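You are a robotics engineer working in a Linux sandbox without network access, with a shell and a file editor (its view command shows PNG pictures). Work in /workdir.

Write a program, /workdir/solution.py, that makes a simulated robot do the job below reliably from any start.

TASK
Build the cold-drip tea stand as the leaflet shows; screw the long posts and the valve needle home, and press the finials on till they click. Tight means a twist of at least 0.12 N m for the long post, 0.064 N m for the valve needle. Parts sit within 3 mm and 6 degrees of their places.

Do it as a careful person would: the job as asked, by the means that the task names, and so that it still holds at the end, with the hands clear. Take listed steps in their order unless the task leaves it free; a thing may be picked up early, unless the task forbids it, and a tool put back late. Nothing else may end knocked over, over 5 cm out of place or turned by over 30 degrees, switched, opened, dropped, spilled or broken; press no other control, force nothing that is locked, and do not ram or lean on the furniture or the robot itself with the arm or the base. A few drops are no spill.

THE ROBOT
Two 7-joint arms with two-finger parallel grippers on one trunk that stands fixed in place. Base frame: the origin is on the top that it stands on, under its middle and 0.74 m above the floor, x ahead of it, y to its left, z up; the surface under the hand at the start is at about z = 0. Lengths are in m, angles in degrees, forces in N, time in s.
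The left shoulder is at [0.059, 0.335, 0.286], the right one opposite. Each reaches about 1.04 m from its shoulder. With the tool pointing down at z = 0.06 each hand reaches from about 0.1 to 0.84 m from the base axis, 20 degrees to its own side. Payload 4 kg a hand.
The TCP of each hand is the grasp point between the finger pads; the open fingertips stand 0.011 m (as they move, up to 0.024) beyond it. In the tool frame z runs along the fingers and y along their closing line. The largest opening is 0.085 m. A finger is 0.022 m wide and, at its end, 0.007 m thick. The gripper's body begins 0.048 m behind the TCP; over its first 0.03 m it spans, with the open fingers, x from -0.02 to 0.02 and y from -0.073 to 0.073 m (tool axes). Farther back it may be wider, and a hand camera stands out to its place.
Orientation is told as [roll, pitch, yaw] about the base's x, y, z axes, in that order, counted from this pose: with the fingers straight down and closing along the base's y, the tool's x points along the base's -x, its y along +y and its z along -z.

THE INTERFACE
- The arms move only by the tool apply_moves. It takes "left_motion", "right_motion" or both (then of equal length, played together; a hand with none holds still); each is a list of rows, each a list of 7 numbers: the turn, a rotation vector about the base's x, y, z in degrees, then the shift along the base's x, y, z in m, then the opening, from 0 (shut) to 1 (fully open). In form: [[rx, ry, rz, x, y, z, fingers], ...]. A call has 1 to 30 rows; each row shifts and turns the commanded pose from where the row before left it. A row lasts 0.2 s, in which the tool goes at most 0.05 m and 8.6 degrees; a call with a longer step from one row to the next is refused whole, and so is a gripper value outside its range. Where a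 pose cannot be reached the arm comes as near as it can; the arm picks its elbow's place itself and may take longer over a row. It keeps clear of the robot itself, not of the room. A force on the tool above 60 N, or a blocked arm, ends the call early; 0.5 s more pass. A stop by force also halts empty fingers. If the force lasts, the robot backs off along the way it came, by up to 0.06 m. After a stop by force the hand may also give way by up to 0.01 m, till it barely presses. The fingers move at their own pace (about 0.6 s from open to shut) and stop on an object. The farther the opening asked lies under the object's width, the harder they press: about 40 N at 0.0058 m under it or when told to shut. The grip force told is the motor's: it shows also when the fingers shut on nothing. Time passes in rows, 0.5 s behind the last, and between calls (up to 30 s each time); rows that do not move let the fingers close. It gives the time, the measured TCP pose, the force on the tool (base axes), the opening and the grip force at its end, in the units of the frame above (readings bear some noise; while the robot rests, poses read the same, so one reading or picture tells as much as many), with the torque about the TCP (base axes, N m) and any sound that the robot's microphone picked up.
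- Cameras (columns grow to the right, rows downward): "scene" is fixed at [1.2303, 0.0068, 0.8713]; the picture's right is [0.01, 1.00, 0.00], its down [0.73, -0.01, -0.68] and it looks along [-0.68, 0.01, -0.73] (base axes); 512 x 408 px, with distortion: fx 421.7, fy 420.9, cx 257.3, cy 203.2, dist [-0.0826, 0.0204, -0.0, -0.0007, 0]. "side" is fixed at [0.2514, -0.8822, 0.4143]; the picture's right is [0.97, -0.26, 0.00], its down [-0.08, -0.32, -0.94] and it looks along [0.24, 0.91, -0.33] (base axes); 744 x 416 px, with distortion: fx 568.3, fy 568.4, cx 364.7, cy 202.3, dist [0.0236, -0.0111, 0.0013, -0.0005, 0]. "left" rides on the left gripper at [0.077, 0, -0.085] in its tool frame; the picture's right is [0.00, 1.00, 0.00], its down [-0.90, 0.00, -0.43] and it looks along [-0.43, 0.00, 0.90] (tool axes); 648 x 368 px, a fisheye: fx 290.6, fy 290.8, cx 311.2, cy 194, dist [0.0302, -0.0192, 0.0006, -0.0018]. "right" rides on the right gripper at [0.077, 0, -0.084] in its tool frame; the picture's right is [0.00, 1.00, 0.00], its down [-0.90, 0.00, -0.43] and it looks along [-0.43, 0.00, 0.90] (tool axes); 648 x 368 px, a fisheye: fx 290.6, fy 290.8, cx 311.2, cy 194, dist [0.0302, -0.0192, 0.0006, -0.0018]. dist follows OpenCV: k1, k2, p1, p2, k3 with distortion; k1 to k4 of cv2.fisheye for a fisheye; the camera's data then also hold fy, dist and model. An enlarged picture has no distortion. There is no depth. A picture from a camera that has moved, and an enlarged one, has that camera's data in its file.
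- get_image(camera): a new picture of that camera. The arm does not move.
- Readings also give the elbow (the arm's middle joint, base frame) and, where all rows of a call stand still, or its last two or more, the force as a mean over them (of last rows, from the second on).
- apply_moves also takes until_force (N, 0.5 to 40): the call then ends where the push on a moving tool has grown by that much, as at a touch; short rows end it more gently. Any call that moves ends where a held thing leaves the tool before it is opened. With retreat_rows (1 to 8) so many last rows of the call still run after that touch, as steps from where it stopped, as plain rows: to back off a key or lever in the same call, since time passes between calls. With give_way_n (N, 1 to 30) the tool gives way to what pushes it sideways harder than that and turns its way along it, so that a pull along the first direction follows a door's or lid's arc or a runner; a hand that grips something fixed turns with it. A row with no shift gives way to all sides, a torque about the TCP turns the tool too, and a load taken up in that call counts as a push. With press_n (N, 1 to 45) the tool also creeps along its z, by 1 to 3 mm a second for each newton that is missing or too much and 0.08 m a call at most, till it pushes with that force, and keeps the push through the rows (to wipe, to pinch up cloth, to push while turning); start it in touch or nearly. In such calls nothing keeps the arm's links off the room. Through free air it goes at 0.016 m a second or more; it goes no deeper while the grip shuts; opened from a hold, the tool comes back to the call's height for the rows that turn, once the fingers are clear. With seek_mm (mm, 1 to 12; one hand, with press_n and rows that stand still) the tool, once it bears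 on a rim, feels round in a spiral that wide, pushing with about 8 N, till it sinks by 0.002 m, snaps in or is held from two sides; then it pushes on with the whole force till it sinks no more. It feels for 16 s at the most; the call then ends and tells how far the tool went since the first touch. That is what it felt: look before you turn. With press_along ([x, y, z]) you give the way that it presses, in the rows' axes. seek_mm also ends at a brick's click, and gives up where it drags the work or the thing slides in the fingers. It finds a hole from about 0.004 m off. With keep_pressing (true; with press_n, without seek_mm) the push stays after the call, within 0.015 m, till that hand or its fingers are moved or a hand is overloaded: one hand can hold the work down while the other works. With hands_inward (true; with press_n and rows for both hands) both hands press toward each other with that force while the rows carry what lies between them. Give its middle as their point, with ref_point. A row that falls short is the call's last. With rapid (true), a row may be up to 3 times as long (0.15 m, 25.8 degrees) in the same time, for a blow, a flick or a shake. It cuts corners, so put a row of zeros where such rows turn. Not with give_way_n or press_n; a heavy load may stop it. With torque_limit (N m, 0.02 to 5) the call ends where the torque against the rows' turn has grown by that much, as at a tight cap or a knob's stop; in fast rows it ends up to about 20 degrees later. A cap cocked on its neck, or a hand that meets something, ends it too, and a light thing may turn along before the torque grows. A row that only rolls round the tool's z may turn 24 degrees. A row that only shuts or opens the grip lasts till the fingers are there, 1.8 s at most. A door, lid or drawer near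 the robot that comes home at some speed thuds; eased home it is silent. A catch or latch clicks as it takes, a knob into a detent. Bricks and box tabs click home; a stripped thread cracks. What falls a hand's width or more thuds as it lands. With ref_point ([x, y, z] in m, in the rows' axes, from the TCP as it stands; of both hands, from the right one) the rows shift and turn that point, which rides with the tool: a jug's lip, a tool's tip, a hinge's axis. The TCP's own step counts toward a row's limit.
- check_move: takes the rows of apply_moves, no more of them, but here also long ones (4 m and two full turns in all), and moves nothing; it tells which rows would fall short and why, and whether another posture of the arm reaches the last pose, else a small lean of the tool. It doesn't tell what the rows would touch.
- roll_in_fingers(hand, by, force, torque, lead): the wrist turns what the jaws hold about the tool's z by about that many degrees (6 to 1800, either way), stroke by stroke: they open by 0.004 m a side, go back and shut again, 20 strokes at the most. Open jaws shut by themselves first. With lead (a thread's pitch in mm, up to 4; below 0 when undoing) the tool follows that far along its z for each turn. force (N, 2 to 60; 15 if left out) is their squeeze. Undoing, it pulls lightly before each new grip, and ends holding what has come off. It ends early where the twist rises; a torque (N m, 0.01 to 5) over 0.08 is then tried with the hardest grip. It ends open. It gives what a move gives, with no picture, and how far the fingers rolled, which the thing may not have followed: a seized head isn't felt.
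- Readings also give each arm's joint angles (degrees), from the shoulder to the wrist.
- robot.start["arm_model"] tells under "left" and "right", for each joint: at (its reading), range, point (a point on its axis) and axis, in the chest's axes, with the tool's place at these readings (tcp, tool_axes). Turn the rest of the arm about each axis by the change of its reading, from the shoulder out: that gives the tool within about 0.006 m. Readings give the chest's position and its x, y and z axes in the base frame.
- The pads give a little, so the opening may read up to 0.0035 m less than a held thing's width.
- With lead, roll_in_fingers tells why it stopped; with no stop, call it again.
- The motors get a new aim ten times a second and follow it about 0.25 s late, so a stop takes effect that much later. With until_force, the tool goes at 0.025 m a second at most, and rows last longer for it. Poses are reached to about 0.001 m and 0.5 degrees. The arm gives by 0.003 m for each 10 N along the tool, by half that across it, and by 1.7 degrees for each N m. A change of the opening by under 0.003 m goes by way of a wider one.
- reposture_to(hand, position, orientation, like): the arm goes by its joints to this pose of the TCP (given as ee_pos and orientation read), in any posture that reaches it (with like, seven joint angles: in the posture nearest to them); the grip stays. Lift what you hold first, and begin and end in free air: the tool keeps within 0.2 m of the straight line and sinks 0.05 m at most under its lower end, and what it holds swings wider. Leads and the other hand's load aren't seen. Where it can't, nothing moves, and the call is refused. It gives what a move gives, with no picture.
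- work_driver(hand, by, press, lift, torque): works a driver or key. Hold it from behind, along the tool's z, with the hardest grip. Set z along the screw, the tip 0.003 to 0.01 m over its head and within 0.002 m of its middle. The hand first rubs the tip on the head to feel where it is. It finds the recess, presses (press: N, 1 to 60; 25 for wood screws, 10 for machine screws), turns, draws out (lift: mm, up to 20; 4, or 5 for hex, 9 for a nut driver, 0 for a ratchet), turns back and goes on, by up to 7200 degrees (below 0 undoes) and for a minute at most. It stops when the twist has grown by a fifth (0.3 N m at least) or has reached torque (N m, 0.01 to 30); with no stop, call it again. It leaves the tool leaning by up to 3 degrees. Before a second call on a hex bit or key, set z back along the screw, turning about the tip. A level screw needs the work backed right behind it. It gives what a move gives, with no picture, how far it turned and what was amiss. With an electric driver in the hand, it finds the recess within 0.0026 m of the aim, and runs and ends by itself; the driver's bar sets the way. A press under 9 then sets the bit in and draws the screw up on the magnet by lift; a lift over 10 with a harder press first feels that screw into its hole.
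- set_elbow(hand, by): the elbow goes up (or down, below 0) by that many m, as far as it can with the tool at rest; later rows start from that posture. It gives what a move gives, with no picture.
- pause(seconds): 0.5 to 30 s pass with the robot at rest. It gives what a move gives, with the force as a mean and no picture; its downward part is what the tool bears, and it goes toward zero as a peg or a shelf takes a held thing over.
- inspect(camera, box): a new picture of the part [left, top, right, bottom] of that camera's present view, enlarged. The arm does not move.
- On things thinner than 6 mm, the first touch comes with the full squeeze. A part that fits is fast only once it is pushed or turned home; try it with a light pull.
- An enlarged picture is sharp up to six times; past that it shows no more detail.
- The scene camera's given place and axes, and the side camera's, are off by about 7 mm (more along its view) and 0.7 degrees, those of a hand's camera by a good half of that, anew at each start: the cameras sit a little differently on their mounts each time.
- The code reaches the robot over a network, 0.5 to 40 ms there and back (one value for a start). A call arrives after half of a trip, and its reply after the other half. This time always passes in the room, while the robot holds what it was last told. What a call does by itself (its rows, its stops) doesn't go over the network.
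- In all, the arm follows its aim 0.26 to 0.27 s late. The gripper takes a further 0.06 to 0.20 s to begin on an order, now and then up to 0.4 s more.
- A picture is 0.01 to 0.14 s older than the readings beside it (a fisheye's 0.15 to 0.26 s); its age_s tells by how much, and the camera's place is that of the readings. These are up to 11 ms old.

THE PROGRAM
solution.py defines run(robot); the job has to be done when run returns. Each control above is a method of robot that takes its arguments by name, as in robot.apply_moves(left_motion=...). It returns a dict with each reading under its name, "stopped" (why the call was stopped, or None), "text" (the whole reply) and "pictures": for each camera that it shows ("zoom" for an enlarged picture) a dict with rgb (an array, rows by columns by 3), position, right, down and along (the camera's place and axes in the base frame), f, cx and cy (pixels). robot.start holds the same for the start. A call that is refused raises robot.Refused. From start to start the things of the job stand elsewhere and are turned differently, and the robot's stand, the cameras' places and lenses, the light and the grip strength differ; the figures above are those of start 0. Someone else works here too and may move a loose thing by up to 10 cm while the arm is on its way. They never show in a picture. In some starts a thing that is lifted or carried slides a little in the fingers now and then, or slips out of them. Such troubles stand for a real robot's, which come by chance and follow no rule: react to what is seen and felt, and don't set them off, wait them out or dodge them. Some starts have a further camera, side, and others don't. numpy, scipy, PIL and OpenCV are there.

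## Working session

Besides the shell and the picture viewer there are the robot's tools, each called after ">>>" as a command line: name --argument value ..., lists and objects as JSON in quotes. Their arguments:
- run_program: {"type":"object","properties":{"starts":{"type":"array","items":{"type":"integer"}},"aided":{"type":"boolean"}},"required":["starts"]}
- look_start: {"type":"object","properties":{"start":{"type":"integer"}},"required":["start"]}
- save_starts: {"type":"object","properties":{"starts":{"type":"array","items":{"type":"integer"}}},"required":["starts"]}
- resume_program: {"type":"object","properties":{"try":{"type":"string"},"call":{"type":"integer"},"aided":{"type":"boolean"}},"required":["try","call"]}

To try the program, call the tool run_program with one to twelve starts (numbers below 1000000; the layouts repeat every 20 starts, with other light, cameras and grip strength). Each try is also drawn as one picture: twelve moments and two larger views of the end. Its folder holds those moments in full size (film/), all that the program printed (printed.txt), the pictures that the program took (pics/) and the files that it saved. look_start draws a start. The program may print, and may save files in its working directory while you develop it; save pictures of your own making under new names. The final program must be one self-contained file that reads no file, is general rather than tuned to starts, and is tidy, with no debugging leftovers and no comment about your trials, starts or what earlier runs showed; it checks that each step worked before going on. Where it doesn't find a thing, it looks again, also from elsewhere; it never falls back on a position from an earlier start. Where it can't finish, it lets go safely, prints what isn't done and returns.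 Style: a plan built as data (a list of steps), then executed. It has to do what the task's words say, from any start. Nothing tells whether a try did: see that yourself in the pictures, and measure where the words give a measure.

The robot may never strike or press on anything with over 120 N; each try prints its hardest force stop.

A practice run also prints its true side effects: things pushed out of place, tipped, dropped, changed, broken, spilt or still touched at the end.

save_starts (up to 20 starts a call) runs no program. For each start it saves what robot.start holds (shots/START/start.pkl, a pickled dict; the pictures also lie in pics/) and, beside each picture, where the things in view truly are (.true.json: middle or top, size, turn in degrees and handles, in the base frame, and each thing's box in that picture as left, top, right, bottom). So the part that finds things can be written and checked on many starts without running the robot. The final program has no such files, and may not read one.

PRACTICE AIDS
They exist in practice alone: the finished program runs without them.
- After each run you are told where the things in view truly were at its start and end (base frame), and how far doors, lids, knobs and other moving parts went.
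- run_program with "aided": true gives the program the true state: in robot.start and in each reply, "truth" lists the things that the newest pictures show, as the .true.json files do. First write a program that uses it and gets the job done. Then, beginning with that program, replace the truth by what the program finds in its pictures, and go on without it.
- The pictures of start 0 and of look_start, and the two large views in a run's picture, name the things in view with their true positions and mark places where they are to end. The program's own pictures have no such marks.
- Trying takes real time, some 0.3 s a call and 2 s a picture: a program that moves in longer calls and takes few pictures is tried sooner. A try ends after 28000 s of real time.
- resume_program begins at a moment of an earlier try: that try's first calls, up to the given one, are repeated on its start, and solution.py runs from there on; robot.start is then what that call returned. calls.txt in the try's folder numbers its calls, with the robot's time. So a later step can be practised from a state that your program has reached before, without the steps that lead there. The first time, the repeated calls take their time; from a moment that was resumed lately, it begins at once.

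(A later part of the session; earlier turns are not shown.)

```bash
cd /workdir; wc src/m*.py; cat build.sh; cat src/m0_head.py src/m1_shapes.py src/m2_parts.py src/m2b_hand.py
```

```text
   101    365   2850 src/m0_head.py
   190   1014   8684 src/m1_shapes.py
    95    578   4390 src/m2_parts.py
    64    446   2912 src/m2b_hand.py
   295   1828  14477 src/m3_vision.py
   317   2094  16886 src/m4_find.py
   246   1418  12305 src/m5_arm.py
   169   1299   9228 src/m6_ways.py
   216   1367  11486 src/m7_cell.py
   283   1764  15036 src/m8_handle.py
   357   2051  16955 src/m9_build.py
  2333  14224 115209 total
#!/bin/bash
# build.sh            -> final solution.py
# build.sh dev [k=v]  -> with the logging harness (RESUME=path STOP=n)
cd /workdir
python3 - "$@" <<'P'
import glob,sys
parts=[open(f).read().strip('\n') for f in sorted(glob.glob('src/m*.py'))]
text='\n\n\n'.join(parts)+'\n'
if len(sys.argv)>1:
    cfg=dict(a.split('=',1) for a in sys.argv[2:])
    text+='\n\nCFG = '+repr(cfg)+'\n'+open('dev/harness.py').read()
    if 'EXTRA' in cfg: text+='\n'+open(cfg['EXTRA']).read()
open('solution.py','w').write(text)
compile(text,'solution.py','exec'); print(text.count('\n'),'lines')
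P
"""Builds the cold-drip tea stand with two arms, guided by the hand cameras and by touch."""
import heapq
import itertools
from collections import Counter
from dataclasses import dataclass, field, replace
from functools import cache, cached_property
from operator import itemgetter
from typing import NamedTuple

import cv2
import numpy as np
from scipy.optimize import minimize
from scipy.spatial import ConvexHull
from scipy.spatial.transform import Rotation

MM = 0.001
UP = np.array([0.0, 0.0, 1.0])
HANDS = ("left", "right")


class Trouble(Exception):
    """Something went wrong that another attempt may mend."""


# ---------------------------------------------------------------- poses

def pose(rotation=None, position=(0, 0, 0)):
    """A 4 x 4 pose."""
    out = np.eye(4)
    if rotation is not None:
        out[:3, :3] = rotation
    out[:3, 3] = position
    return out


def shift(x=0.0, y=0.0, z=0.0):
    return pose(None, (x, y, z))


def turn(axis, degrees):
    """A turn about an axis, given as 'x', 'y', 'z' or as a vector."""
    axis = np.eye(3)["xyz".index(axis)] if isinstance(axis, str) else unit(axis)
    return pose(cv2.Rodrigues(axis * np.radians(degrees))[0])


def inverse(p):
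    return pose(p[:3, :3].T, -p[:3, :3].T @ p[:3, 3])


def apply(p, points):
    return np.asarray(points) @ p[:3, :3].T + p[:3, 3]


def unit(v):
    v = np.asarray(v, float)
    return v / (np.linalg.norm(v, axis=-1, keepdims=True) + 1e-12)


def moved(p, offset):
    """The pose shifted along the base's axes."""
    return pose(p[:3, :3], p[:3, 3] + offset)


def nudged(p, step):
    """The pose shifted by step[:3] and turned in place by step[3:] (base axes, radians)."""
    return pose(cv2.Rodrigues(np.array(step[3:], float))[0] @ p[:3, :3], p[:3, 3] + step[:3])


def turn_between(a, b):
    """The rotation vector (base axes, degrees) that takes the axes of a to those of b."""
    return Rotation.from_matrix(b[:3, :3] @ a[:3, :3].T).as_rotvec(degrees=True)


def angle(a, b):
    return float(np.degrees(np.arccos(np.clip(unit(a) @ unit(b), -1, 1))))


def distance(a, b):
    return float(np.linalg.norm(a[:3, 3] - b[:3, 3]))


def heading(p):
    """Where the pose's x axis points, in degrees about the vertical."""
    return float(np.degrees(np.arctan2(p[1, 0], p[0, 0])))


def standing(position, yaw=0.0):
    return moved(turn("z", yaw), position)


def glide(start, goal, step=0.04):
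    """Poses along the straight way from start to goal, one for each row."""
    spin = turn_between(start, goal)
    count = int(max(distance(start, goal) / step, np.linalg.norm(spin) / 8)) + 1
    return [nudged(start, np.r_[goal[:3, 3] - start[:3, 3], np.radians(spin)] * (k + 1) / count) for k in range(count)]


def glide_through(poses, step):
    return [p for a, b in itertools.pairwise(poses) for p in glide(a, b, step)]


# ---------------------------------------------------------------- shapes

class Solid:
    """A profile of (radius, height) in mm, swept round an axis or, with core, round a rectangle.

    look names the colours that it shows; a solid with no look is a hole in the solids before it.
    """

    CELL = 0.25 * MM
    BORDER = 4 * MM

    def __init__(self, profile, look, at=(0, 0), core=(0, 0)):
        self.profile = np.array(profile, float) * MM
        self.at = np.array([*at, 0.0]) * MM
        self.core = np.array(core, float) * MM
        self.look, self.hole, self.glass = look, not look, "glass" in look
        self.origin = np.array([0.0, self.profile[:, 1].min() - self.BORDER])
        extent = self.profile.max(0) + self.BORDER - self.origin
        mask = np.zeros(np.ceil(extent[::-1] / self.CELL).astype(int), np.uint8)
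        cv2.fillPoly(mask, [np.round((self.profile - self.origin) / self.CELL).astype(np.int32)], 1)
        self.field = self.CELL * (cv2.distanceTransform(1 - mask, cv2.DIST_L2, 5)
                                  - cv2.distanceTransform(mask, cv2.DIST_L2, 5))

    def gap(self, points):
        """The signed distance of points from the surface."""
        p = points - self.at
        r = np.hypot(np.maximum(np.abs(p[..., 0]) - self.core[0], 0),
                     np.maximum(np.abs(p[..., 1]) - self.core[1], 0)) / self.CELL
        z = (p[..., 2] - self.origin[1]) / self.CELL
        col = np.minimum(r, self.field.shape[1] - 1)
        row = np.clip(z, 0, self.field.shape[0] - 1)
        near = self.field[(row + 0.5).astype(int), (col + 0.5).astype(int)]
        return near + self.CELL * np.hypot(r - col, z - row)

    def outline(self, radius):
        """Points on the swept-round line, their outward directions and their spacing."""
        if not self.core.any():
            count = int(np.clip(radius / MM * 3, 12, 64))
            a = np.arange(count) * 2 * np.pi / count
            return np.zeros((count, 3)), np.stack([np.cos(a), np.sin(a), 0 * a], 1), radius * a[1]
        centres, outs = [], []
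        for axis, side in itertools.product((0, 1), (-1, 1)):
            span = self.core[1 - axis] - 2 * MM
            for along in np.linspace(-span, span, int(span / MM / 2.5) + 2):
                centres.append(np.insert([along, 0.0], axis, side * self.core[axis]))
                outs.append(np.eye(3)[axis] * side)
        return np.array(centres), np.array(outs), 5 * MM

    def edges(self):
        """Rows of point, the stretch of edge that it stands for, and the normals of the faces that meet there."""
        ends = np.roll(self.profile, -1, 0)
        normals = unit(ends - self.profile)[:, ::-1] * [1, -1]
        rows = []

        def lift(out, v):
            return out * v[0] + UP * v[1]

        for k, (corner, end) in enumerate(zip(self.profile, ends)):
            before, after = normals[k - 1], normals[k]
            if self.hole:
                if not corner[0]:
                    continue
                before, after = (np.array([0, 1.0 if corner[1] > MM else -1.0]), np.array([-1.0, 0]))
            if corner[0] > 0:
                centre, out, spacing = self.outline(corner[0])
                rows.append([centre + lift(out, corner), np.cross(UP, out) * spacing,
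                             lift(out, before), lift(out, after)])
            if self.hole or self.core.any() or min(corner[0], end[0]) == 0 or after[0] < 0.2:
                continue
            a = np.arange(48) * np.pi / 24
            out, left, right = (np.stack([np.cos(a + d), np.sin(a + d), 0 * a], 1)
                                for d in (0, -np.pi / 48, np.pi / 48))
            count = int(np.ceil(np.linalg.norm(end - corner) / (2.5 * MM)))
            for s in (np.arange(count) + 0.5) / count:
                rows.append([lift(out, corner + s * (end - corner)), lift(out, (end - corner) / count),
                             lift(left, after), lift(right, after)])
        rows = np.concatenate([np.stack(row, 1) for row in rows])
        rows[:, 0] += self.at
        return rows


class Shape:
    """A part made of solids; its origin is the middle of its foot and its z points up."""

    def __init__(self, *solids):
        self.solids = solids
        self.take_edges([solid.edges() for solid in solids])

    def take_edges(self, rows):
        self.edges = np.concatenate(rows)
        self.point, self.tangent, self.normal_a, self.normal_b = self.edges.swapaxes(0, 1)
        self.crease = np.sum(self.normal_a * self.normal_b, 1) < 0.5
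        self.height = self.point[:, 2].max()
        self.radius = np.hypot(*self.point[:, :2].T).max()
        self.middle = UP * self.height / 2
        self.reach = np.linalg.norm(self.point - self.middle, axis=1).max()

    @cached_property
    def hull(self):
        """A few points over the part's outside."""
        return thinned(self.point, 6 * MM)

    @cached_property
    def swatches(self):
        """Points spread inside the part, by the look that they have."""
        draw = np.random.default_rng(0)
        found = {}
        for solid in self.solids:
            if not solid.hole:
                half = solid.core + solid.profile[:, 0].max()
                low, high = np.r_[-half, solid.profile[:, 1].min()], np.r_[half, solid.profile[:, 1].max()]
                points = solid.at + draw.uniform(low, high, (4000, 3))
                inside = points[np.maximum(solid.gap(points), self.gap(points)) < -1.2 * MM]
                count = 6 if found else 36
                found.setdefault(solid.look, []).extend(spread_out(inside, count))
        return {look: np.array(points) for look, points in found.items()}

    def gap(self, points, opaque=False):
        """The signed distance of points (in the part's frame) from the part."""
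        out = np.full(points.shape[:-1], np.inf)
        for solid in self.solids:
            if solid.hole:
                out = np.maximum(out, -solid.gap(points))
            elif not (opaque and solid.glass):
                out = np.minimum(out, solid.gap(points))
        return out

    def blocks(self, points, eye):
        """Which of the points (in the part's frame) the part hides from the eye."""
        ray = unit(eye - points)
        to_middle = self.middle - points
        along = np.sum(ray * to_middle, 1)
        half = np.sqrt(np.maximum(self.reach ** 2 - np.sum(to_middle ** 2, 1) + along ** 2, 0))
        depth = np.maximum(along - half, 0.8 * MM)
        hidden = np.zeros(len(points), bool)
        live = np.flatnonzero(depth < along + half)
        for _ in range(40):
            if not len(live):
                break
            gap = self.gap(points[live] + ray[live] * depth[live, None], opaque=True)
            hidden[live] = gap < -0.6 * MM
            depth[live] += np.maximum(gap, MM)
            live = live[~hidden[live] & (depth[live] < (along + half)[live])]
        return hidden

    def visible_edges(self, eye):
        """The indices of the edge points that show from the eye (in the part's frame)."""
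        ray = eye - self.point
        front_a = np.sum(ray * self.normal_a, 1) > 0
        front_b = np.sum(ray * self.normal_b, 1) > 0
        index = np.flatnonzero((front_a != front_b) | (front_a & self.crease))
        return index[~self.blocks(self.point[index], eye)]


class Assembly(Shape):
    """Shapes that are joined at fixed poses."""

    def __init__(self, members):
        self.members = [(shape, inverse(place)) for shape, place in members]
        self.take_edges([shape.edges @ place[:3, :3].T + np.outer([1, 0, 0, 0], place[:3, 3])
                         for shape, place in members])

    def gap(self, points, opaque=False):
        return np.min([shape.gap(apply(back, points), opaque) for shape, back in self.members], 0)


def thinned(points, spacing):
    """One of the points for each cube of that size."""
    return points[np.unique(np.round(points / spacing), axis=0, return_index=True)[1]]


def spread_out(points, count):
    """So many of the points, chosen far from one another."""
    chosen, gaps = [], np.linalg.norm(points - points[0], axis=1)
    for _ in range(count):
        chosen.append(points[gaps.argmax()])
        gaps = np.minimum(gaps, np.linalg.norm(points - chosen[-1], axis=1))
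    return np.array(chosen)


def rod(radius, low, high, bevel=0.0):
    """The profile of a cylinder whose upper rim may be bevelled."""
    rim = [(radius, high - bevel), (radius - bevel, high)] if bevel else [(radius, high)]
    return [(0, low), (radius, low), *rim, (0, high)]


def tube(inner, outer, low, high):
    return [(inner, low), (outer, low), (outer, high), (inner, high)]


WOOD, BRASS, HOLE = ("wood", "glossy wood"), ("brass",), ()
POST_X = 75
OBLONG = ("plinth", "shelf")

SHAPES = {
    "plinth": Shape(Solid([(0, 0), (0.5, 0), (2, 1.5), (2, 14.8), (0.8, 16), (0, 16)], WOOD, core=(98, 53)),
                    Solid(tube(31, 34, 16, 19), BRASS),
                    *(Solid(rod(3, 16, 27, 0.8), BRASS, at=(x, 0)) for x in (POST_X, -POST_X))),
    "shelf": Shape(Solid(rod(1, 0, 10), WOOD, core=(94, 28)), Solid(rod(23, 0, 10), HOLE),
                   *(Solid(rod(4.6, 0, 10), HOLE, at=(x, 0)) for x in (POST_X, -POST_X))),
    "long post": Shape(Solid(rod(11, 0, 100), (*WOOD, "shaded wood", "dark wood")),
                       Solid(rod(4, 100, 120, 1), BRASS)),
    "short post": Shape(Solid(rod(11, 0, 70), ("dark wood", "shaded wood")), Solid(rod(4, 70, 87, 1), BRASS)),
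    "coaster": Shape(Solid(rod(29, 0, 12), ("wood",))),
    "beaker": Shape(Solid([(0, 0), (27, 0), (27, 64), (24, 64), (24, 5), (0, 5)], ("white",))),
    "dripper": Shape(Solid([(0, 0), (21.7, 0), (21.7, 24), (27, 24), (27, 50), (23, 50), (18, 4), (0, 4)],
                           ("green",))),
    "strainer": Shape(Solid([(0, 0), (15.5, 0), (17.5, 2), (17.5, 36.5), (26, 36.5), (26, 44.7), (15.5, 44.7),
                             (15.5, 35.5), (0, 35.5)], ("white", "steel", "black", "leaves")),
                      Solid(rod(15.5, 31, 35.5), ("leaves",))),
    "spreader": Shape(Solid([(0, 0), (13.7, 0), (13.7, 6), (22, 6), (22, 9), (7, 9), (7, 23), (0, 23)], ("red",))),
    "finial": Shape(Solid([(0, 9), (4.3, 9), (4.3, 1), (5.4, 1), (5.4, 0), (10.3, 0), (10.8, 1), (10.8, 8.3),
                           (10.4, 8.6), (10.8, 8.9), (10.8, 12.6), (8.1, 17.6), (3.5, 19.7), (0, 20)], BRASS)),
    "tank": Shape(Solid([(0, 0), (21, 0), (21, 9), (28, 9), (28, 75), (25, 75), (25, 12), (0, 12)], ("glass", "steel")),
                  Solid(rod(11.7, 12, 26), BRASS)),
    "lid": Shape(Solid([(11, 0), (24, 0), (24, 6), (28, 6), (28, 15.5), (27, 16.5), (11, 16.5)],
                       ("black", "steel"))),
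    "needle": Shape(Solid([(0, 70), (9, 70), (9, 86.5), (7.2, 90), (0, 90)], ("orange",)),
                    Solid(rod(3, 0, 70), BRASS)),
    "leaflet": Shape(Solid(rod(1, -8, 1), ("paper",), core=(212, 153))),
    "table": Shape(Solid(rod(2, -200, 0), ("table",), core=(1200, 1200))),
    "pillar": Shape(Solid(rod(60, 0, 340), ("white",))),
    "mast": Shape(Solid(rod(60, 0, 700), ("steel",))),
    "joint": Shape(Solid([(0, -50), (35, -35), (50, 0), (35, 35), (0, 50)], ("white",))),
    "peg": Shape(Solid(rod(4, 0, 12), ("steel",))),
    "holder": Shape(Solid(rod(10, 0, 42), WOOD)),
}

# For each part, in mm: its width where it is gripped, the heights between which it has that width,
# and the height that the fingers must stay above as it is seated.
GRIPS = {
    "plinth": (68, 16, 19, 16.3),
    "shelf": (58, 0, 10, -3),
    "long post": (22, 0, 100, 30),
    "short post": (22, 0, 70, 20),
    "coaster": (58, 0, 12, 5.5),
    "beaker": (54, 0, 64, 10),
    "dripper": (54, 24, 50, 29),
    "strainer": (52, 36.5, 44.7, 38),
    "spreader": (14, 9, 23, 11.5),
    "finial": (22, 0, 13, 2.5),
    "tank": (56, 9, 75, 20),
    "lid": (56, 6, 16, 8.5),
    "needle": (18, 70, 88, 69),
}


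@dataclass(eq=False)
class Thing:
    """A shape at a pose, from which the hand keeps a margin away."""
    name: str
    pose: np.ndarray = None
    shape: Shape = None
    margin: float = 2.5 * MM
    score: float = 1.0  # how surely it was seen there; 0 when it is lost
    known: bool = False  # whether it is clear how it lies
    hemmed_in: bool = False  # whether no grasp was found for it when last tried

    def __post_init__(self):
        self.shape = self.shape or SHAPES[self.name]

    @property
    def middle(self):
        return apply(self.pose, self.shape.middle)

    @property
    def tilt(self):
        return angle(self.pose[:3, 2], UP)

    @property
    def stands_plainly(self):
        """Whether it is upright, and of a shape that shows this from afar."""
        return self.tilt < 6 and self.name != "finial"

    @property
    def width(self):
        return GRIPS[self.name][0] * MM

    @property
    def waist(self):
        """The middle of the stretch where it is gripped, in its own frame."""
        return UP * np.mean(GRIPS[self.name][1:3]) * MM

    def lose(self):
        self.score, self.known = 0.0, False
# ---------------------------------------------------------------- the hand

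DOWN = pose(np.diag([-1.0, 1.0, -1.0]))
WIDEST = 0.085
PAD_HALF_WIDTH = 0.011
PALM = 0.043


def fingertip(width):
    """How far the fingertips stand beyond the TCP at this opening."""
    return np.sqrt(0.05715 ** 2 - (width / 2 - 0.005) ** 2) - 0.0321


def finger_ends(width):
    """The corners of the fingers' ends in the tool's frame."""
    return np.array([(x, side * (width / 2 + y), fingertip(width)) for x in (-PAD_HALF_WIDTH, PAD_HALF_WIDTH)
                     for y in (0, 7 * MM) for side in (-1, 1)])


def hand_blocks(width):
    """Convex blocks (corner lists, tool frame) that make up the hand: two fingers first, then the rest."""
    y, tip, shut = width / 2 / MM, fingertip(width) / MM, 1 - width / WIDEST

    def prism(low, high, outline, side=1):
        return np.array([(x, side * b, c) for x in (low, high) for b, c in outline]) * MM

    def box(low, high, half, top, bottom):
        return prism(low, high, [(-half, top), (half, top), (half, bottom), (-half, bottom)])

    def barrel(radius, top, bottom):
        return np.array([(radius * np.cos(a), radius * np.sin(a), z)
                         for a in np.arange(12) * np.pi / 6 for z in (top, bottom)]) * MM

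    finger = [(y, tip), (y + 7, tip), (y + 14, tip - 30), (y, tip - 38)]
    knuckle = [(y, tip - 38), (y + 14, tip - 30), (y + 32, tip - 47), (y + 32, tip - 56), (y + 2, tip - 50)]
    link = [(y + 2, tip - 46), (y + 32, tip - 52), (70 - 7 * shut, -90 + 24 * shut), (30, -92), (8, -76)]
    return [*(prism(-half, half, outline, side) for half, outline in ((11, finger), (14, knuckle), (19.5, link))
              for side in (-1, 1)),
            box(-22, 22, 20, -50, -90), box(-37, 37, 38, -70, -100), barrel(39, -85, -230), barrel(50, -230, -355),
            box(35, 90, 22, -83, -125), box(35, 82, 46, -122, -158), box(-59, -30, 16, -68, -112)]


@cache
def hand_cloud(millimetres):
    """Balls (x, y, z, radius) over the hand's surface at this opening."""
    balls = []
    for k, block in enumerate(hand_blocks(millimetres * MM)):
        spacing, radius = np.array((4, 0) if k < 2 else (9, 2) if k < 7 else (30, 8) if k == 9 else (16, 5)) * MM
        shares = np.array([(i, j, 16 - i - j) for i in range(17) for j in range(17 - i)]) / 16
        faces = (shares @ block[ConvexHull(block).simplices]).reshape(-1, 3)
        points = thinned(np.concatenate([block, faces]), spacing)
        balls.append(np.c_[points, np.full(len(points), radius)])
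    return np.concatenate(balls)


def tool_cloud(width, shape=None, held=None):
    """Balls over the hand and over a part that it holds at the pose held (in the tool's frame)."""
    hand = hand_cloud(round(width / MM))
    if shape is None:
        return hand
    points = apply(held, shape.hull)
    return np.concatenate([hand, np.c_[points, np.zeros(len(points))]])
```

```bash
cd /workdir; cat src/m4_find.py
```

```text
# ---------------------------------------------------------------- finding things

MAT_TOP = 0.010
SURE, PLAIN = 0.38, 0.55  # scores from which a find is believed, and from which it is beyond doubt
LOOKALIKES = {"short post": "long post"}  # a part, and the larger one on which its shape fits too
PILLARS = np.array([[0.06, 0.33], [0.06, -0.33], [0.0, 0.0]])
WORK_AREA = np.array([[0.0, -0.55], [1.02, 0.62]])


def cells(low, high, step):
    """A grid of (x, y) points."""
    return np.stack(np.meshgrid(*(np.arange(a, b, step) for a, b in zip(low, high)), indexing="ij"), -1)


def at_height(xy, z):
    return np.concatenate([xy, np.broadcast_to(z, xy.shape[:-1])[..., None]], -1)


def agreement(views, maps, points):
    """The mean of the views' maps where they show the points."""
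    total = weight = 0.0
    for view, values in zip(views, maps):
        uv = view.project(points)
        shown = view.shows(uv)
        total, weight = total + shown * view.read(values, uv), weight + shown
    return total / (weight + 0.1)


def flat_agreement(views, maps, grid, z):
    """The same for a whole grid at the height z."""
    total = sum(view.lay_flat(values, grid, z) for view, values in zip(views, maps))
    return total / (sum(view.lay_flat(view.clear, grid, z) for view in views) + np.float32(0.1))


def colour_fit(shape, views, place):
    """How far the views show the shape's colours where it would be."""
    return np.concatenate([agreement(views, [view.likeness(look) for view in views], apply(place, points))
                           for look, points in shape.swatches.items()]).mean()


def certainty(shape, views, fit):
    """How surely the views show the shape where it was fitted, by its edges and its colours."""
    return fit.quality * np.sqrt(max(colour_fit(shape, views, fit.place), 0.3))


def contrast(views, maps, boards, half, widths):
    """For each pose of a board of that half size: how much higher the maps are just inside its border than outside."""
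    line, ones = np.linspace(-1, 1, 14), np.ones(14)
    border = np.concatenate([np.c_[line, ones], np.c_[line, -ones], np.c_[ones, line], np.c_[-ones, line]])
    rings = at_height(np.array([border * (half + side * w * MM) for w in widths for side in (-1, 1)]), 0.0)
    points = np.array([apply(board, rings) for board in boards])
    return agreement(views, maps, points).mean(2) @ np.resize([1, -1], len(rings)) / len(widths)


def climb(merit, state):
    """The best merit near the state, found by steps of about 1, and the state that has it."""
    simplex = np.vstack([state, state + np.eye(len(state))])
    best = minimize(lambda s: -merit(s), state, method="Nelder-Mead", options={"initial_simplex": simplex, "xatol": 0.05})
    return -best.fun, best.x


class Table:
    """The table's top and the blue mat on it."""

    STEP = 0.002

    def __init__(self, views):
        grid = cells(*WORK_AREA, self.STEP)
        blue = flat_agreement(views, [v.likeness(["mat"]) for v in views], grid, MAT_TOP)
        points = grid[self.largest_patch(blue > 0.5)]
        yaw = cv2.minAreaRect(np.float32(points))[2]
        low, high = np.percentile(points @ turn("z", yaw)[:2, :2], [0.3, 99.7], axis=0)
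        maps = [cv2.GaussianBlur(v.likeness(["mat"]) - v.likeness(["table"]), (0, 0), 1) for v in views]

        def mat(state):
            """The mat's pose and half size, with its sides and its turn changed by the state."""
            ends = np.array([low, high]) + state[:4].reshape(2, 2) * 0.004
            return turn("z", yaw + state[4] / 2) @ shift(*ends.mean(0), MAT_TOP), (ends[1] - ends[0]) / 2

        self.mat, self.half = mat(climb(lambda s: contrast(views, maps, [mat(s)[0]], mat(s)[1], [2, 5])[0], np.zeros(5))[1])
        top = flat_agreement(views, [v.likeness(["mat", "table", "paper"]) for v in views], grid, 0.0)
        corners = cv2.convexHull(np.float32(grid[self.largest_patch(top > 0.6)]))[:, 0]
        self.inward = unit(np.roll(corners, -1, 0) - corners)[:, ::-1] * [-1, 1]
        self.edges = np.sum(corners * self.inward, 1)
        self.bare = np.any([v.lay_flat(v.likeness(["mat"]), grid, MAT_TOP) > 0.45 for v in views], 0) & (blue > 0.2)
        slab = Shape(Solid(rod(1, -30, 0), ("mat",), core=self.half / MM - 1))
        self.things = [Thing("table", np.eye(4), margin=0.0), Thing("mat", self.mat, slab, margin=0.0)]

    @staticmethod
    def largest_patch(mask):
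        solid = cv2.morphologyEx(np.uint8(mask), cv2.MORPH_OPEN, np.ones((7, 7), np.uint8))
        _, labels, stats, _ = cv2.connectedComponentsWithStats(cv2.dilate(solid, np.ones((15, 15), np.uint8)))
        return (labels == 1 + stats[1:, cv2.CC_STAT_AREA].argmax()) & (solid > 0)

    def inset(self, xy):
        """How far inside the mat's border the points lie."""
        return np.min(self.half - np.abs((xy - self.mat[:2, 3]) @ self.mat[:2, :2]), -1)

    def is_bare(self, xy):
        """Which of the points are on the mat and were seen with nothing on them."""
        cell = np.clip(np.round((xy - WORK_AREA[0]) / self.STEP).astype(int), 0, np.array(self.bare.shape) - 1)
        return self.bare[cell[..., 0], cell[..., 1]]

    def outward(self, xy):
        """The way out over the mat's nearest border."""
        local = (xy - self.mat[:2, 3]) @ self.mat[:2, :2]
        side = np.argmin(self.half - np.abs(local))
        return self.mat[:3, side] * np.sign(local[side])

    def bears(self, xy):
        """Which of the points are places where a part could lie."""
        on_top = np.all(xy @ self.inward.T - self.edges > -0.01, -1)
        return on_top & (np.linalg.norm(xy[..., None, :] - PILLARS, axis=-1).min(-1) > 0.06)

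    def off_the_brink(self, xy):
        """The way in from the table's nearest edge, and how far the point is short of a safe distance from it."""
        gaps = self.inward @ xy - self.edges
        return np.r_[self.inward[gaps.argmin()], 0], 0.13 - gaps.min()


def find_leaflet(views):
    """The leaflet's leaning board, or None."""
    maps = [cv2.GaussianBlur(v.likeness(["paper"]) - v.likeness(["table", "mat", "floor"]), (0, 0), 1.5) for v in views]
    half = SHAPES["leaflet"].solids[0].core
    lean = shift(z=0.002) @ turn("x", 60) @ shift(y=half[1])

    def board(state):
        return standing([*state[:2] / 100, 0], state[2]) @ lean

    spots, guesses = cells((0.05, -0.5), (0.9, 0.6), 0.015).reshape(-1, 2), []
    for yaw in range(0, 360, 5):
        behind, turned = turn("z", yaw)[:2, 1], turn("z", yaw) @ lean
        feet = spots[spots @ behind < 0.15]
        feet = feet[agreement(views, maps, at_height(feet + behind * 0.02, 0.035)) > 0]
        if len(feet):
            scores = contrast(views, maps, [moved(turned, [*foot, 0]) for foot in feet], half, [18, 60])
            guesses.append((scores.max(), np.r_[feet[scores.argmax()] * 100, yaw]))
    fits = [climb(lambda s: contrast(views, maps, [board(s)], half, [4, 12])[0], state)
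            for _, state in sorted(guesses, key=lambda guess: -guess[0])[:6]]
    score, state = max(fits, key=lambda fit: fit[0], default=(0, None))
    return Thing("leaflet", board(state), margin=6 * MM, score=score) if score > 0.25 else None


def lies(name):
    """The ways in which the part may lie: its axes, and how unusual that is."""
    if name in OBLONG:
        return [(turn("z", yaw), 0.0) for yaw in range(0, 180, 5)]
    if name == "coaster":
        return [(np.eye(4), 0.0)]
    odd = {"lid": (), "spreader": (30, 130), "strainer": (76,), "finial": (30, 90, 158)}.get(name, (30, 60, 90))
    inverted = [] if "post" in name else [(turn("x", 180), 0.15 if name == "beaker" else 0.05)]
    return [(np.eye(4), 0.0), *inverted,
            *((turn("z", yaw) @ turn("y", tilt), 0.04 if tilt > 70 else 0.08)
              for tilt in odd for yaw in range(0, 360, 15))]


def settled(shape, place, floor):
    """The pose raised or lowered till the part's lowest point is at the height of floor."""
    return moved(place, UP * (floor - apply(place, shape.point)[:, 2].min()))


def tipped(shape, place, axis, degrees):
    """The pose turned about the part's middle."""
    middle = apply(place, shape.middle)
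    return shift(*middle) @ turn(axis, degrees) @ shift(*-middle) @ place


class Rest(NamedTuple):
    """A way for a part to rest: its pose, the height of what it rests on, and how unusual that way is."""
    place: np.ndarray
    floor: float
    level: bool
    unusual: float


class Search:
    """Looks for parts in some views, over a region; what is found is not taken for another part again."""

    def __init__(self, views, table, low, high, step, screens):
        self.views, self.table, self.step, self.screens = views, table, step, screens
        self.grid = cells(low, high, step)
        self.on_mat, self.mat_level = table.inset(self.grid) > 0, round(MAT_TOP / step)
        self.possible = np.float32([table.bears(row) for row in self.grid]) * self.nearness(self.grid)
        self.claimed = [np.zeros_like(view.clear) for view in views]
        self.taken = []

    def nearness(self, xy):
        """Parts are less likely far from the mat."""
        return np.clip(1.4 + 4 * self.table.inset(xy), 0.4, 1)

    def claim(self, thing):
        """Leaves the pixels of a known thing out of further searches."""
        self.taken.append(thing)
        for solid in thing.shape.solids:
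            if not solid.hole:
                points = apply(thing.pose, solid.edges()[:, 0])
                for view, mask in zip(self.views, self.claimed):
                    view.paint(mask, points, 1, 2)

    def maps(self, look):
        return [view.likeness(look) * (1 - np.float32(0.7) * mask) for view, mask in zip(self.views, self.claimed)]

    def colour_peaks(self, name, maps):
        """Yields the poses in which the part's colours fit best: score, spot, how unusual, pose."""
        shape, cell = SHAPES[name], np.array([self.step, self.step, MAT_TOP / self.mat_level])
        pad, (rows, cols) = int(shape.reach / self.step) + 2, self.on_mat.shape

        def plane(look, level):
            return flat_agreement(self.views, maps[look], self.grid, level * cell[2])

        @cache
        def layer(look, level):
            return np.pad(np.where(self.on_mat, plane(look, level + self.mat_level), plane(look, level)), pad)

        for axes, unusual in lies(name):
            place = settled(shape, axes @ shift(*-shape.middle), 0.005 if name == "shelf" else 0.0)
            swatches = [(look, *at) for look, points in shape.swatches.items()
                        for at in np.round(apply(place, points) / cell).astype(int)]
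            score = sum(layer(look, level)[pad + i:pad + i + rows, pad + j:pad + j + cols]
                        for look, i, j, level in swatches) * self.possible / len(swatches)
            for _ in range(4):
                i, j = np.unravel_index(score.argmax(), score.shape)
                yield score[i, j] - unusual, self.grid[i, j], unusual, moved(place, [*self.grid[i, j], 0])
                score[max(i - 6, 0):i + 7, max(j - 6, 0):j + 7] = 0

    def guesses(self, name, maps, count, apart):
        """The best of the colour peaks, so many degrees apart where they are on the same spot."""
        peaks, chosen = sorted(self.colour_peaks(name, maps), key=lambda peak: -peak[0]), []
        for score, spot, unusual, place in peaks:
            peers = [c for c in chosen if bool(c[1]) == bool(unusual)]
            twins = [c for c in peers if np.linalg.norm(c[0] - spot) < 0.025]
            alike = any(angle(c[2][:3, 2], place[:3, 2]) < apart for c in twins)
            if score > max(0.12, 0.5 * peaks[0][0]) and len(peers) < (count if unusual else 3) and not alike:
                chosen.append((spot, unusual, place))
        return chosen

    def rests(self, name, spot, unusual, place):
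        """The ways in which a guess may rest."""
        shape, inset = SHAPES[name], self.table.inset(spot)
        level = abs(place[2, 2]) > 0.99 and name != "needle"
        on_mat, on_table = inset > -shape.radius - 0.005, inset < (0.005 if level else shape.radius)
        for floor in [0.0] * int(on_table) + [MAT_TOP] * int(on_mat) + [2 * MAT_TOP] * (name == "shelf"):
            yield Rest(place, floor, level, unusual)
        if on_mat and inset < shape.radius and level:
            border = np.cross(UP, self.table.outward(spot))
            for tilt in (14, 27):
                yield Rest(tipped(shape, place, border, tilt), 0.0, False, unusual + 0.05)

    def refine(self, shape, rest, views, reach):
        """Fits the part to the edges in the views, as it rests on its floor."""
        give = 0 if rest.level else 8
        place = best_shift(shape, views, settled(shape, rest.place, rest.floor), np.eye(3), reach, self.screens)
        place = fit_pose(shape, views, place, [3, 3, give / 6, give, give, 8], screens=self.screens,
                         spreads=(reach / MM / 4, 2, 1.5) if give or shape.radius > 0.05 else (1.5,)).place
        place = settled(shape, place, rest.floor)
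        fits = [fit_pose(shape, [view], place, [2, 2, give / 12, give / 3, give / 3, 2], spreads=(1.2, 0.8, 0.6),
                         screens=self.screens) for view in views]
        return Fit(fits[0].place, *np.mean([fit[1:] for fit in fits], 0))

    def judge(self, name, maps, rest, reach):
        """The score, from 0 to 1, of a way to rest, and that way as it fits the nearest views best."""
        shape, middle = SHAPES[name], apply(rest.place, SHAPES[name].middle)
        views = sorted((v for v in self.views if np.mean(v.shows(v.project(apply(rest.place, shape.point)))) > 0.6),
                       key=lambda v: np.linalg.norm(v.eye - middle))[:3]
        if not views:
            return 0.0, rest
        place, quality, _ = self.refine(shape, rest, views, reach)
        if name in LOOKALIKES and quality > SURE:
            quality *= self.refine(SHAPES[LOOKALIKES[name]], rest._replace(place=place), views, reach / 4).quality < quality
        colour = np.concatenate([agreement(self.views, maps[look], apply(place, points))
                                 for look, points in shape.swatches.items()]).mean()
        likely = (1 - rest.unusual) * self.nearness(place[:2, 3]) * self.plausible(name, place, rest.floor)
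        return np.sqrt(colour) * quality * likely, rest._replace(place=place)

    def find(self, name, count=6, apart=40, reach=0.012, enough=0.6, turns=()):
        """The best pose for the part and its score; it looks no further once that is enough.

        The best pose is fitted again after each of the turns.
        """
        maps = {look: self.maps(look) for look in SHAPES[name].swatches}
        score, best = 0.0, None
        for guess in self.guesses(name, maps, count, apart):
            trials = [self.judge(name, maps, rest, reach) for rest in self.rests(name, *guess)]
            score, best = max([(score, best), *trials], key=itemgetter(0))
            if score > enough:
                break
        for degrees in turns if 0 < score <= enough and not best.level else ():
            turned = best._replace(place=tipped(SHAPES[name], best.place, "z", degrees))
            score, best = max((score, best), self.judge(name, maps, turned, reach), key=itemgetter(0))
        return best and best.place, score

    def study(self, name):
        """The same for close views; for a small part, nearly every way to lie is tried."""
        count, apart = (60, 10) if SHAPES[name].reach < 0.03 else (12, 40)
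        return self.find(name, count, apart, reach=0.008, enough=0.8, turns=(0, 10, -10, 10, -10, 0))

    def assign(self, parts, least):
        """Finds the parts, the surest first, so that none is given the place of another."""
        queue = [(-1.0, k, part) for k, part in enumerate(parts)]
        while queue:
            before, k, part = heapq.heappop(queue)
            part.lose()
            place, score = self.find(part.name)
            if score > least and (score > PLAIN or not queue or score >= -queue[0][0]):
                part.pose, part.score = place, score
                self.claim(part)
            elif score > least or before == -1.0:
                heapq.heappush(queue, (-score, k, part))

    def plausible(self, name, place, floor):
        """Less than 1 for a pose that is inside the mat or another thing, or that hangs in the air."""
        shape = SHAPES[name]
        inside, points = apply(place, np.concatenate(list(shape.swatches.values()))), apply(place, shape.point)
        clash = any(np.mean(t.shape.gap(apply(inverse(t.pose), inside)) < -MM) > 0.1 for t in self.taken)
        sunk = np.max(np.minimum(self.table.inset(points[:, :2]), MAT_TOP - points[:, 2])) > 0.005
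        hangs = floor > 0 and self.table.inset(apply(place, shape.middle)[:2]) < -0.006
        return 0.0 if clash else 0.7 if sunk or hangs else 1.0
```

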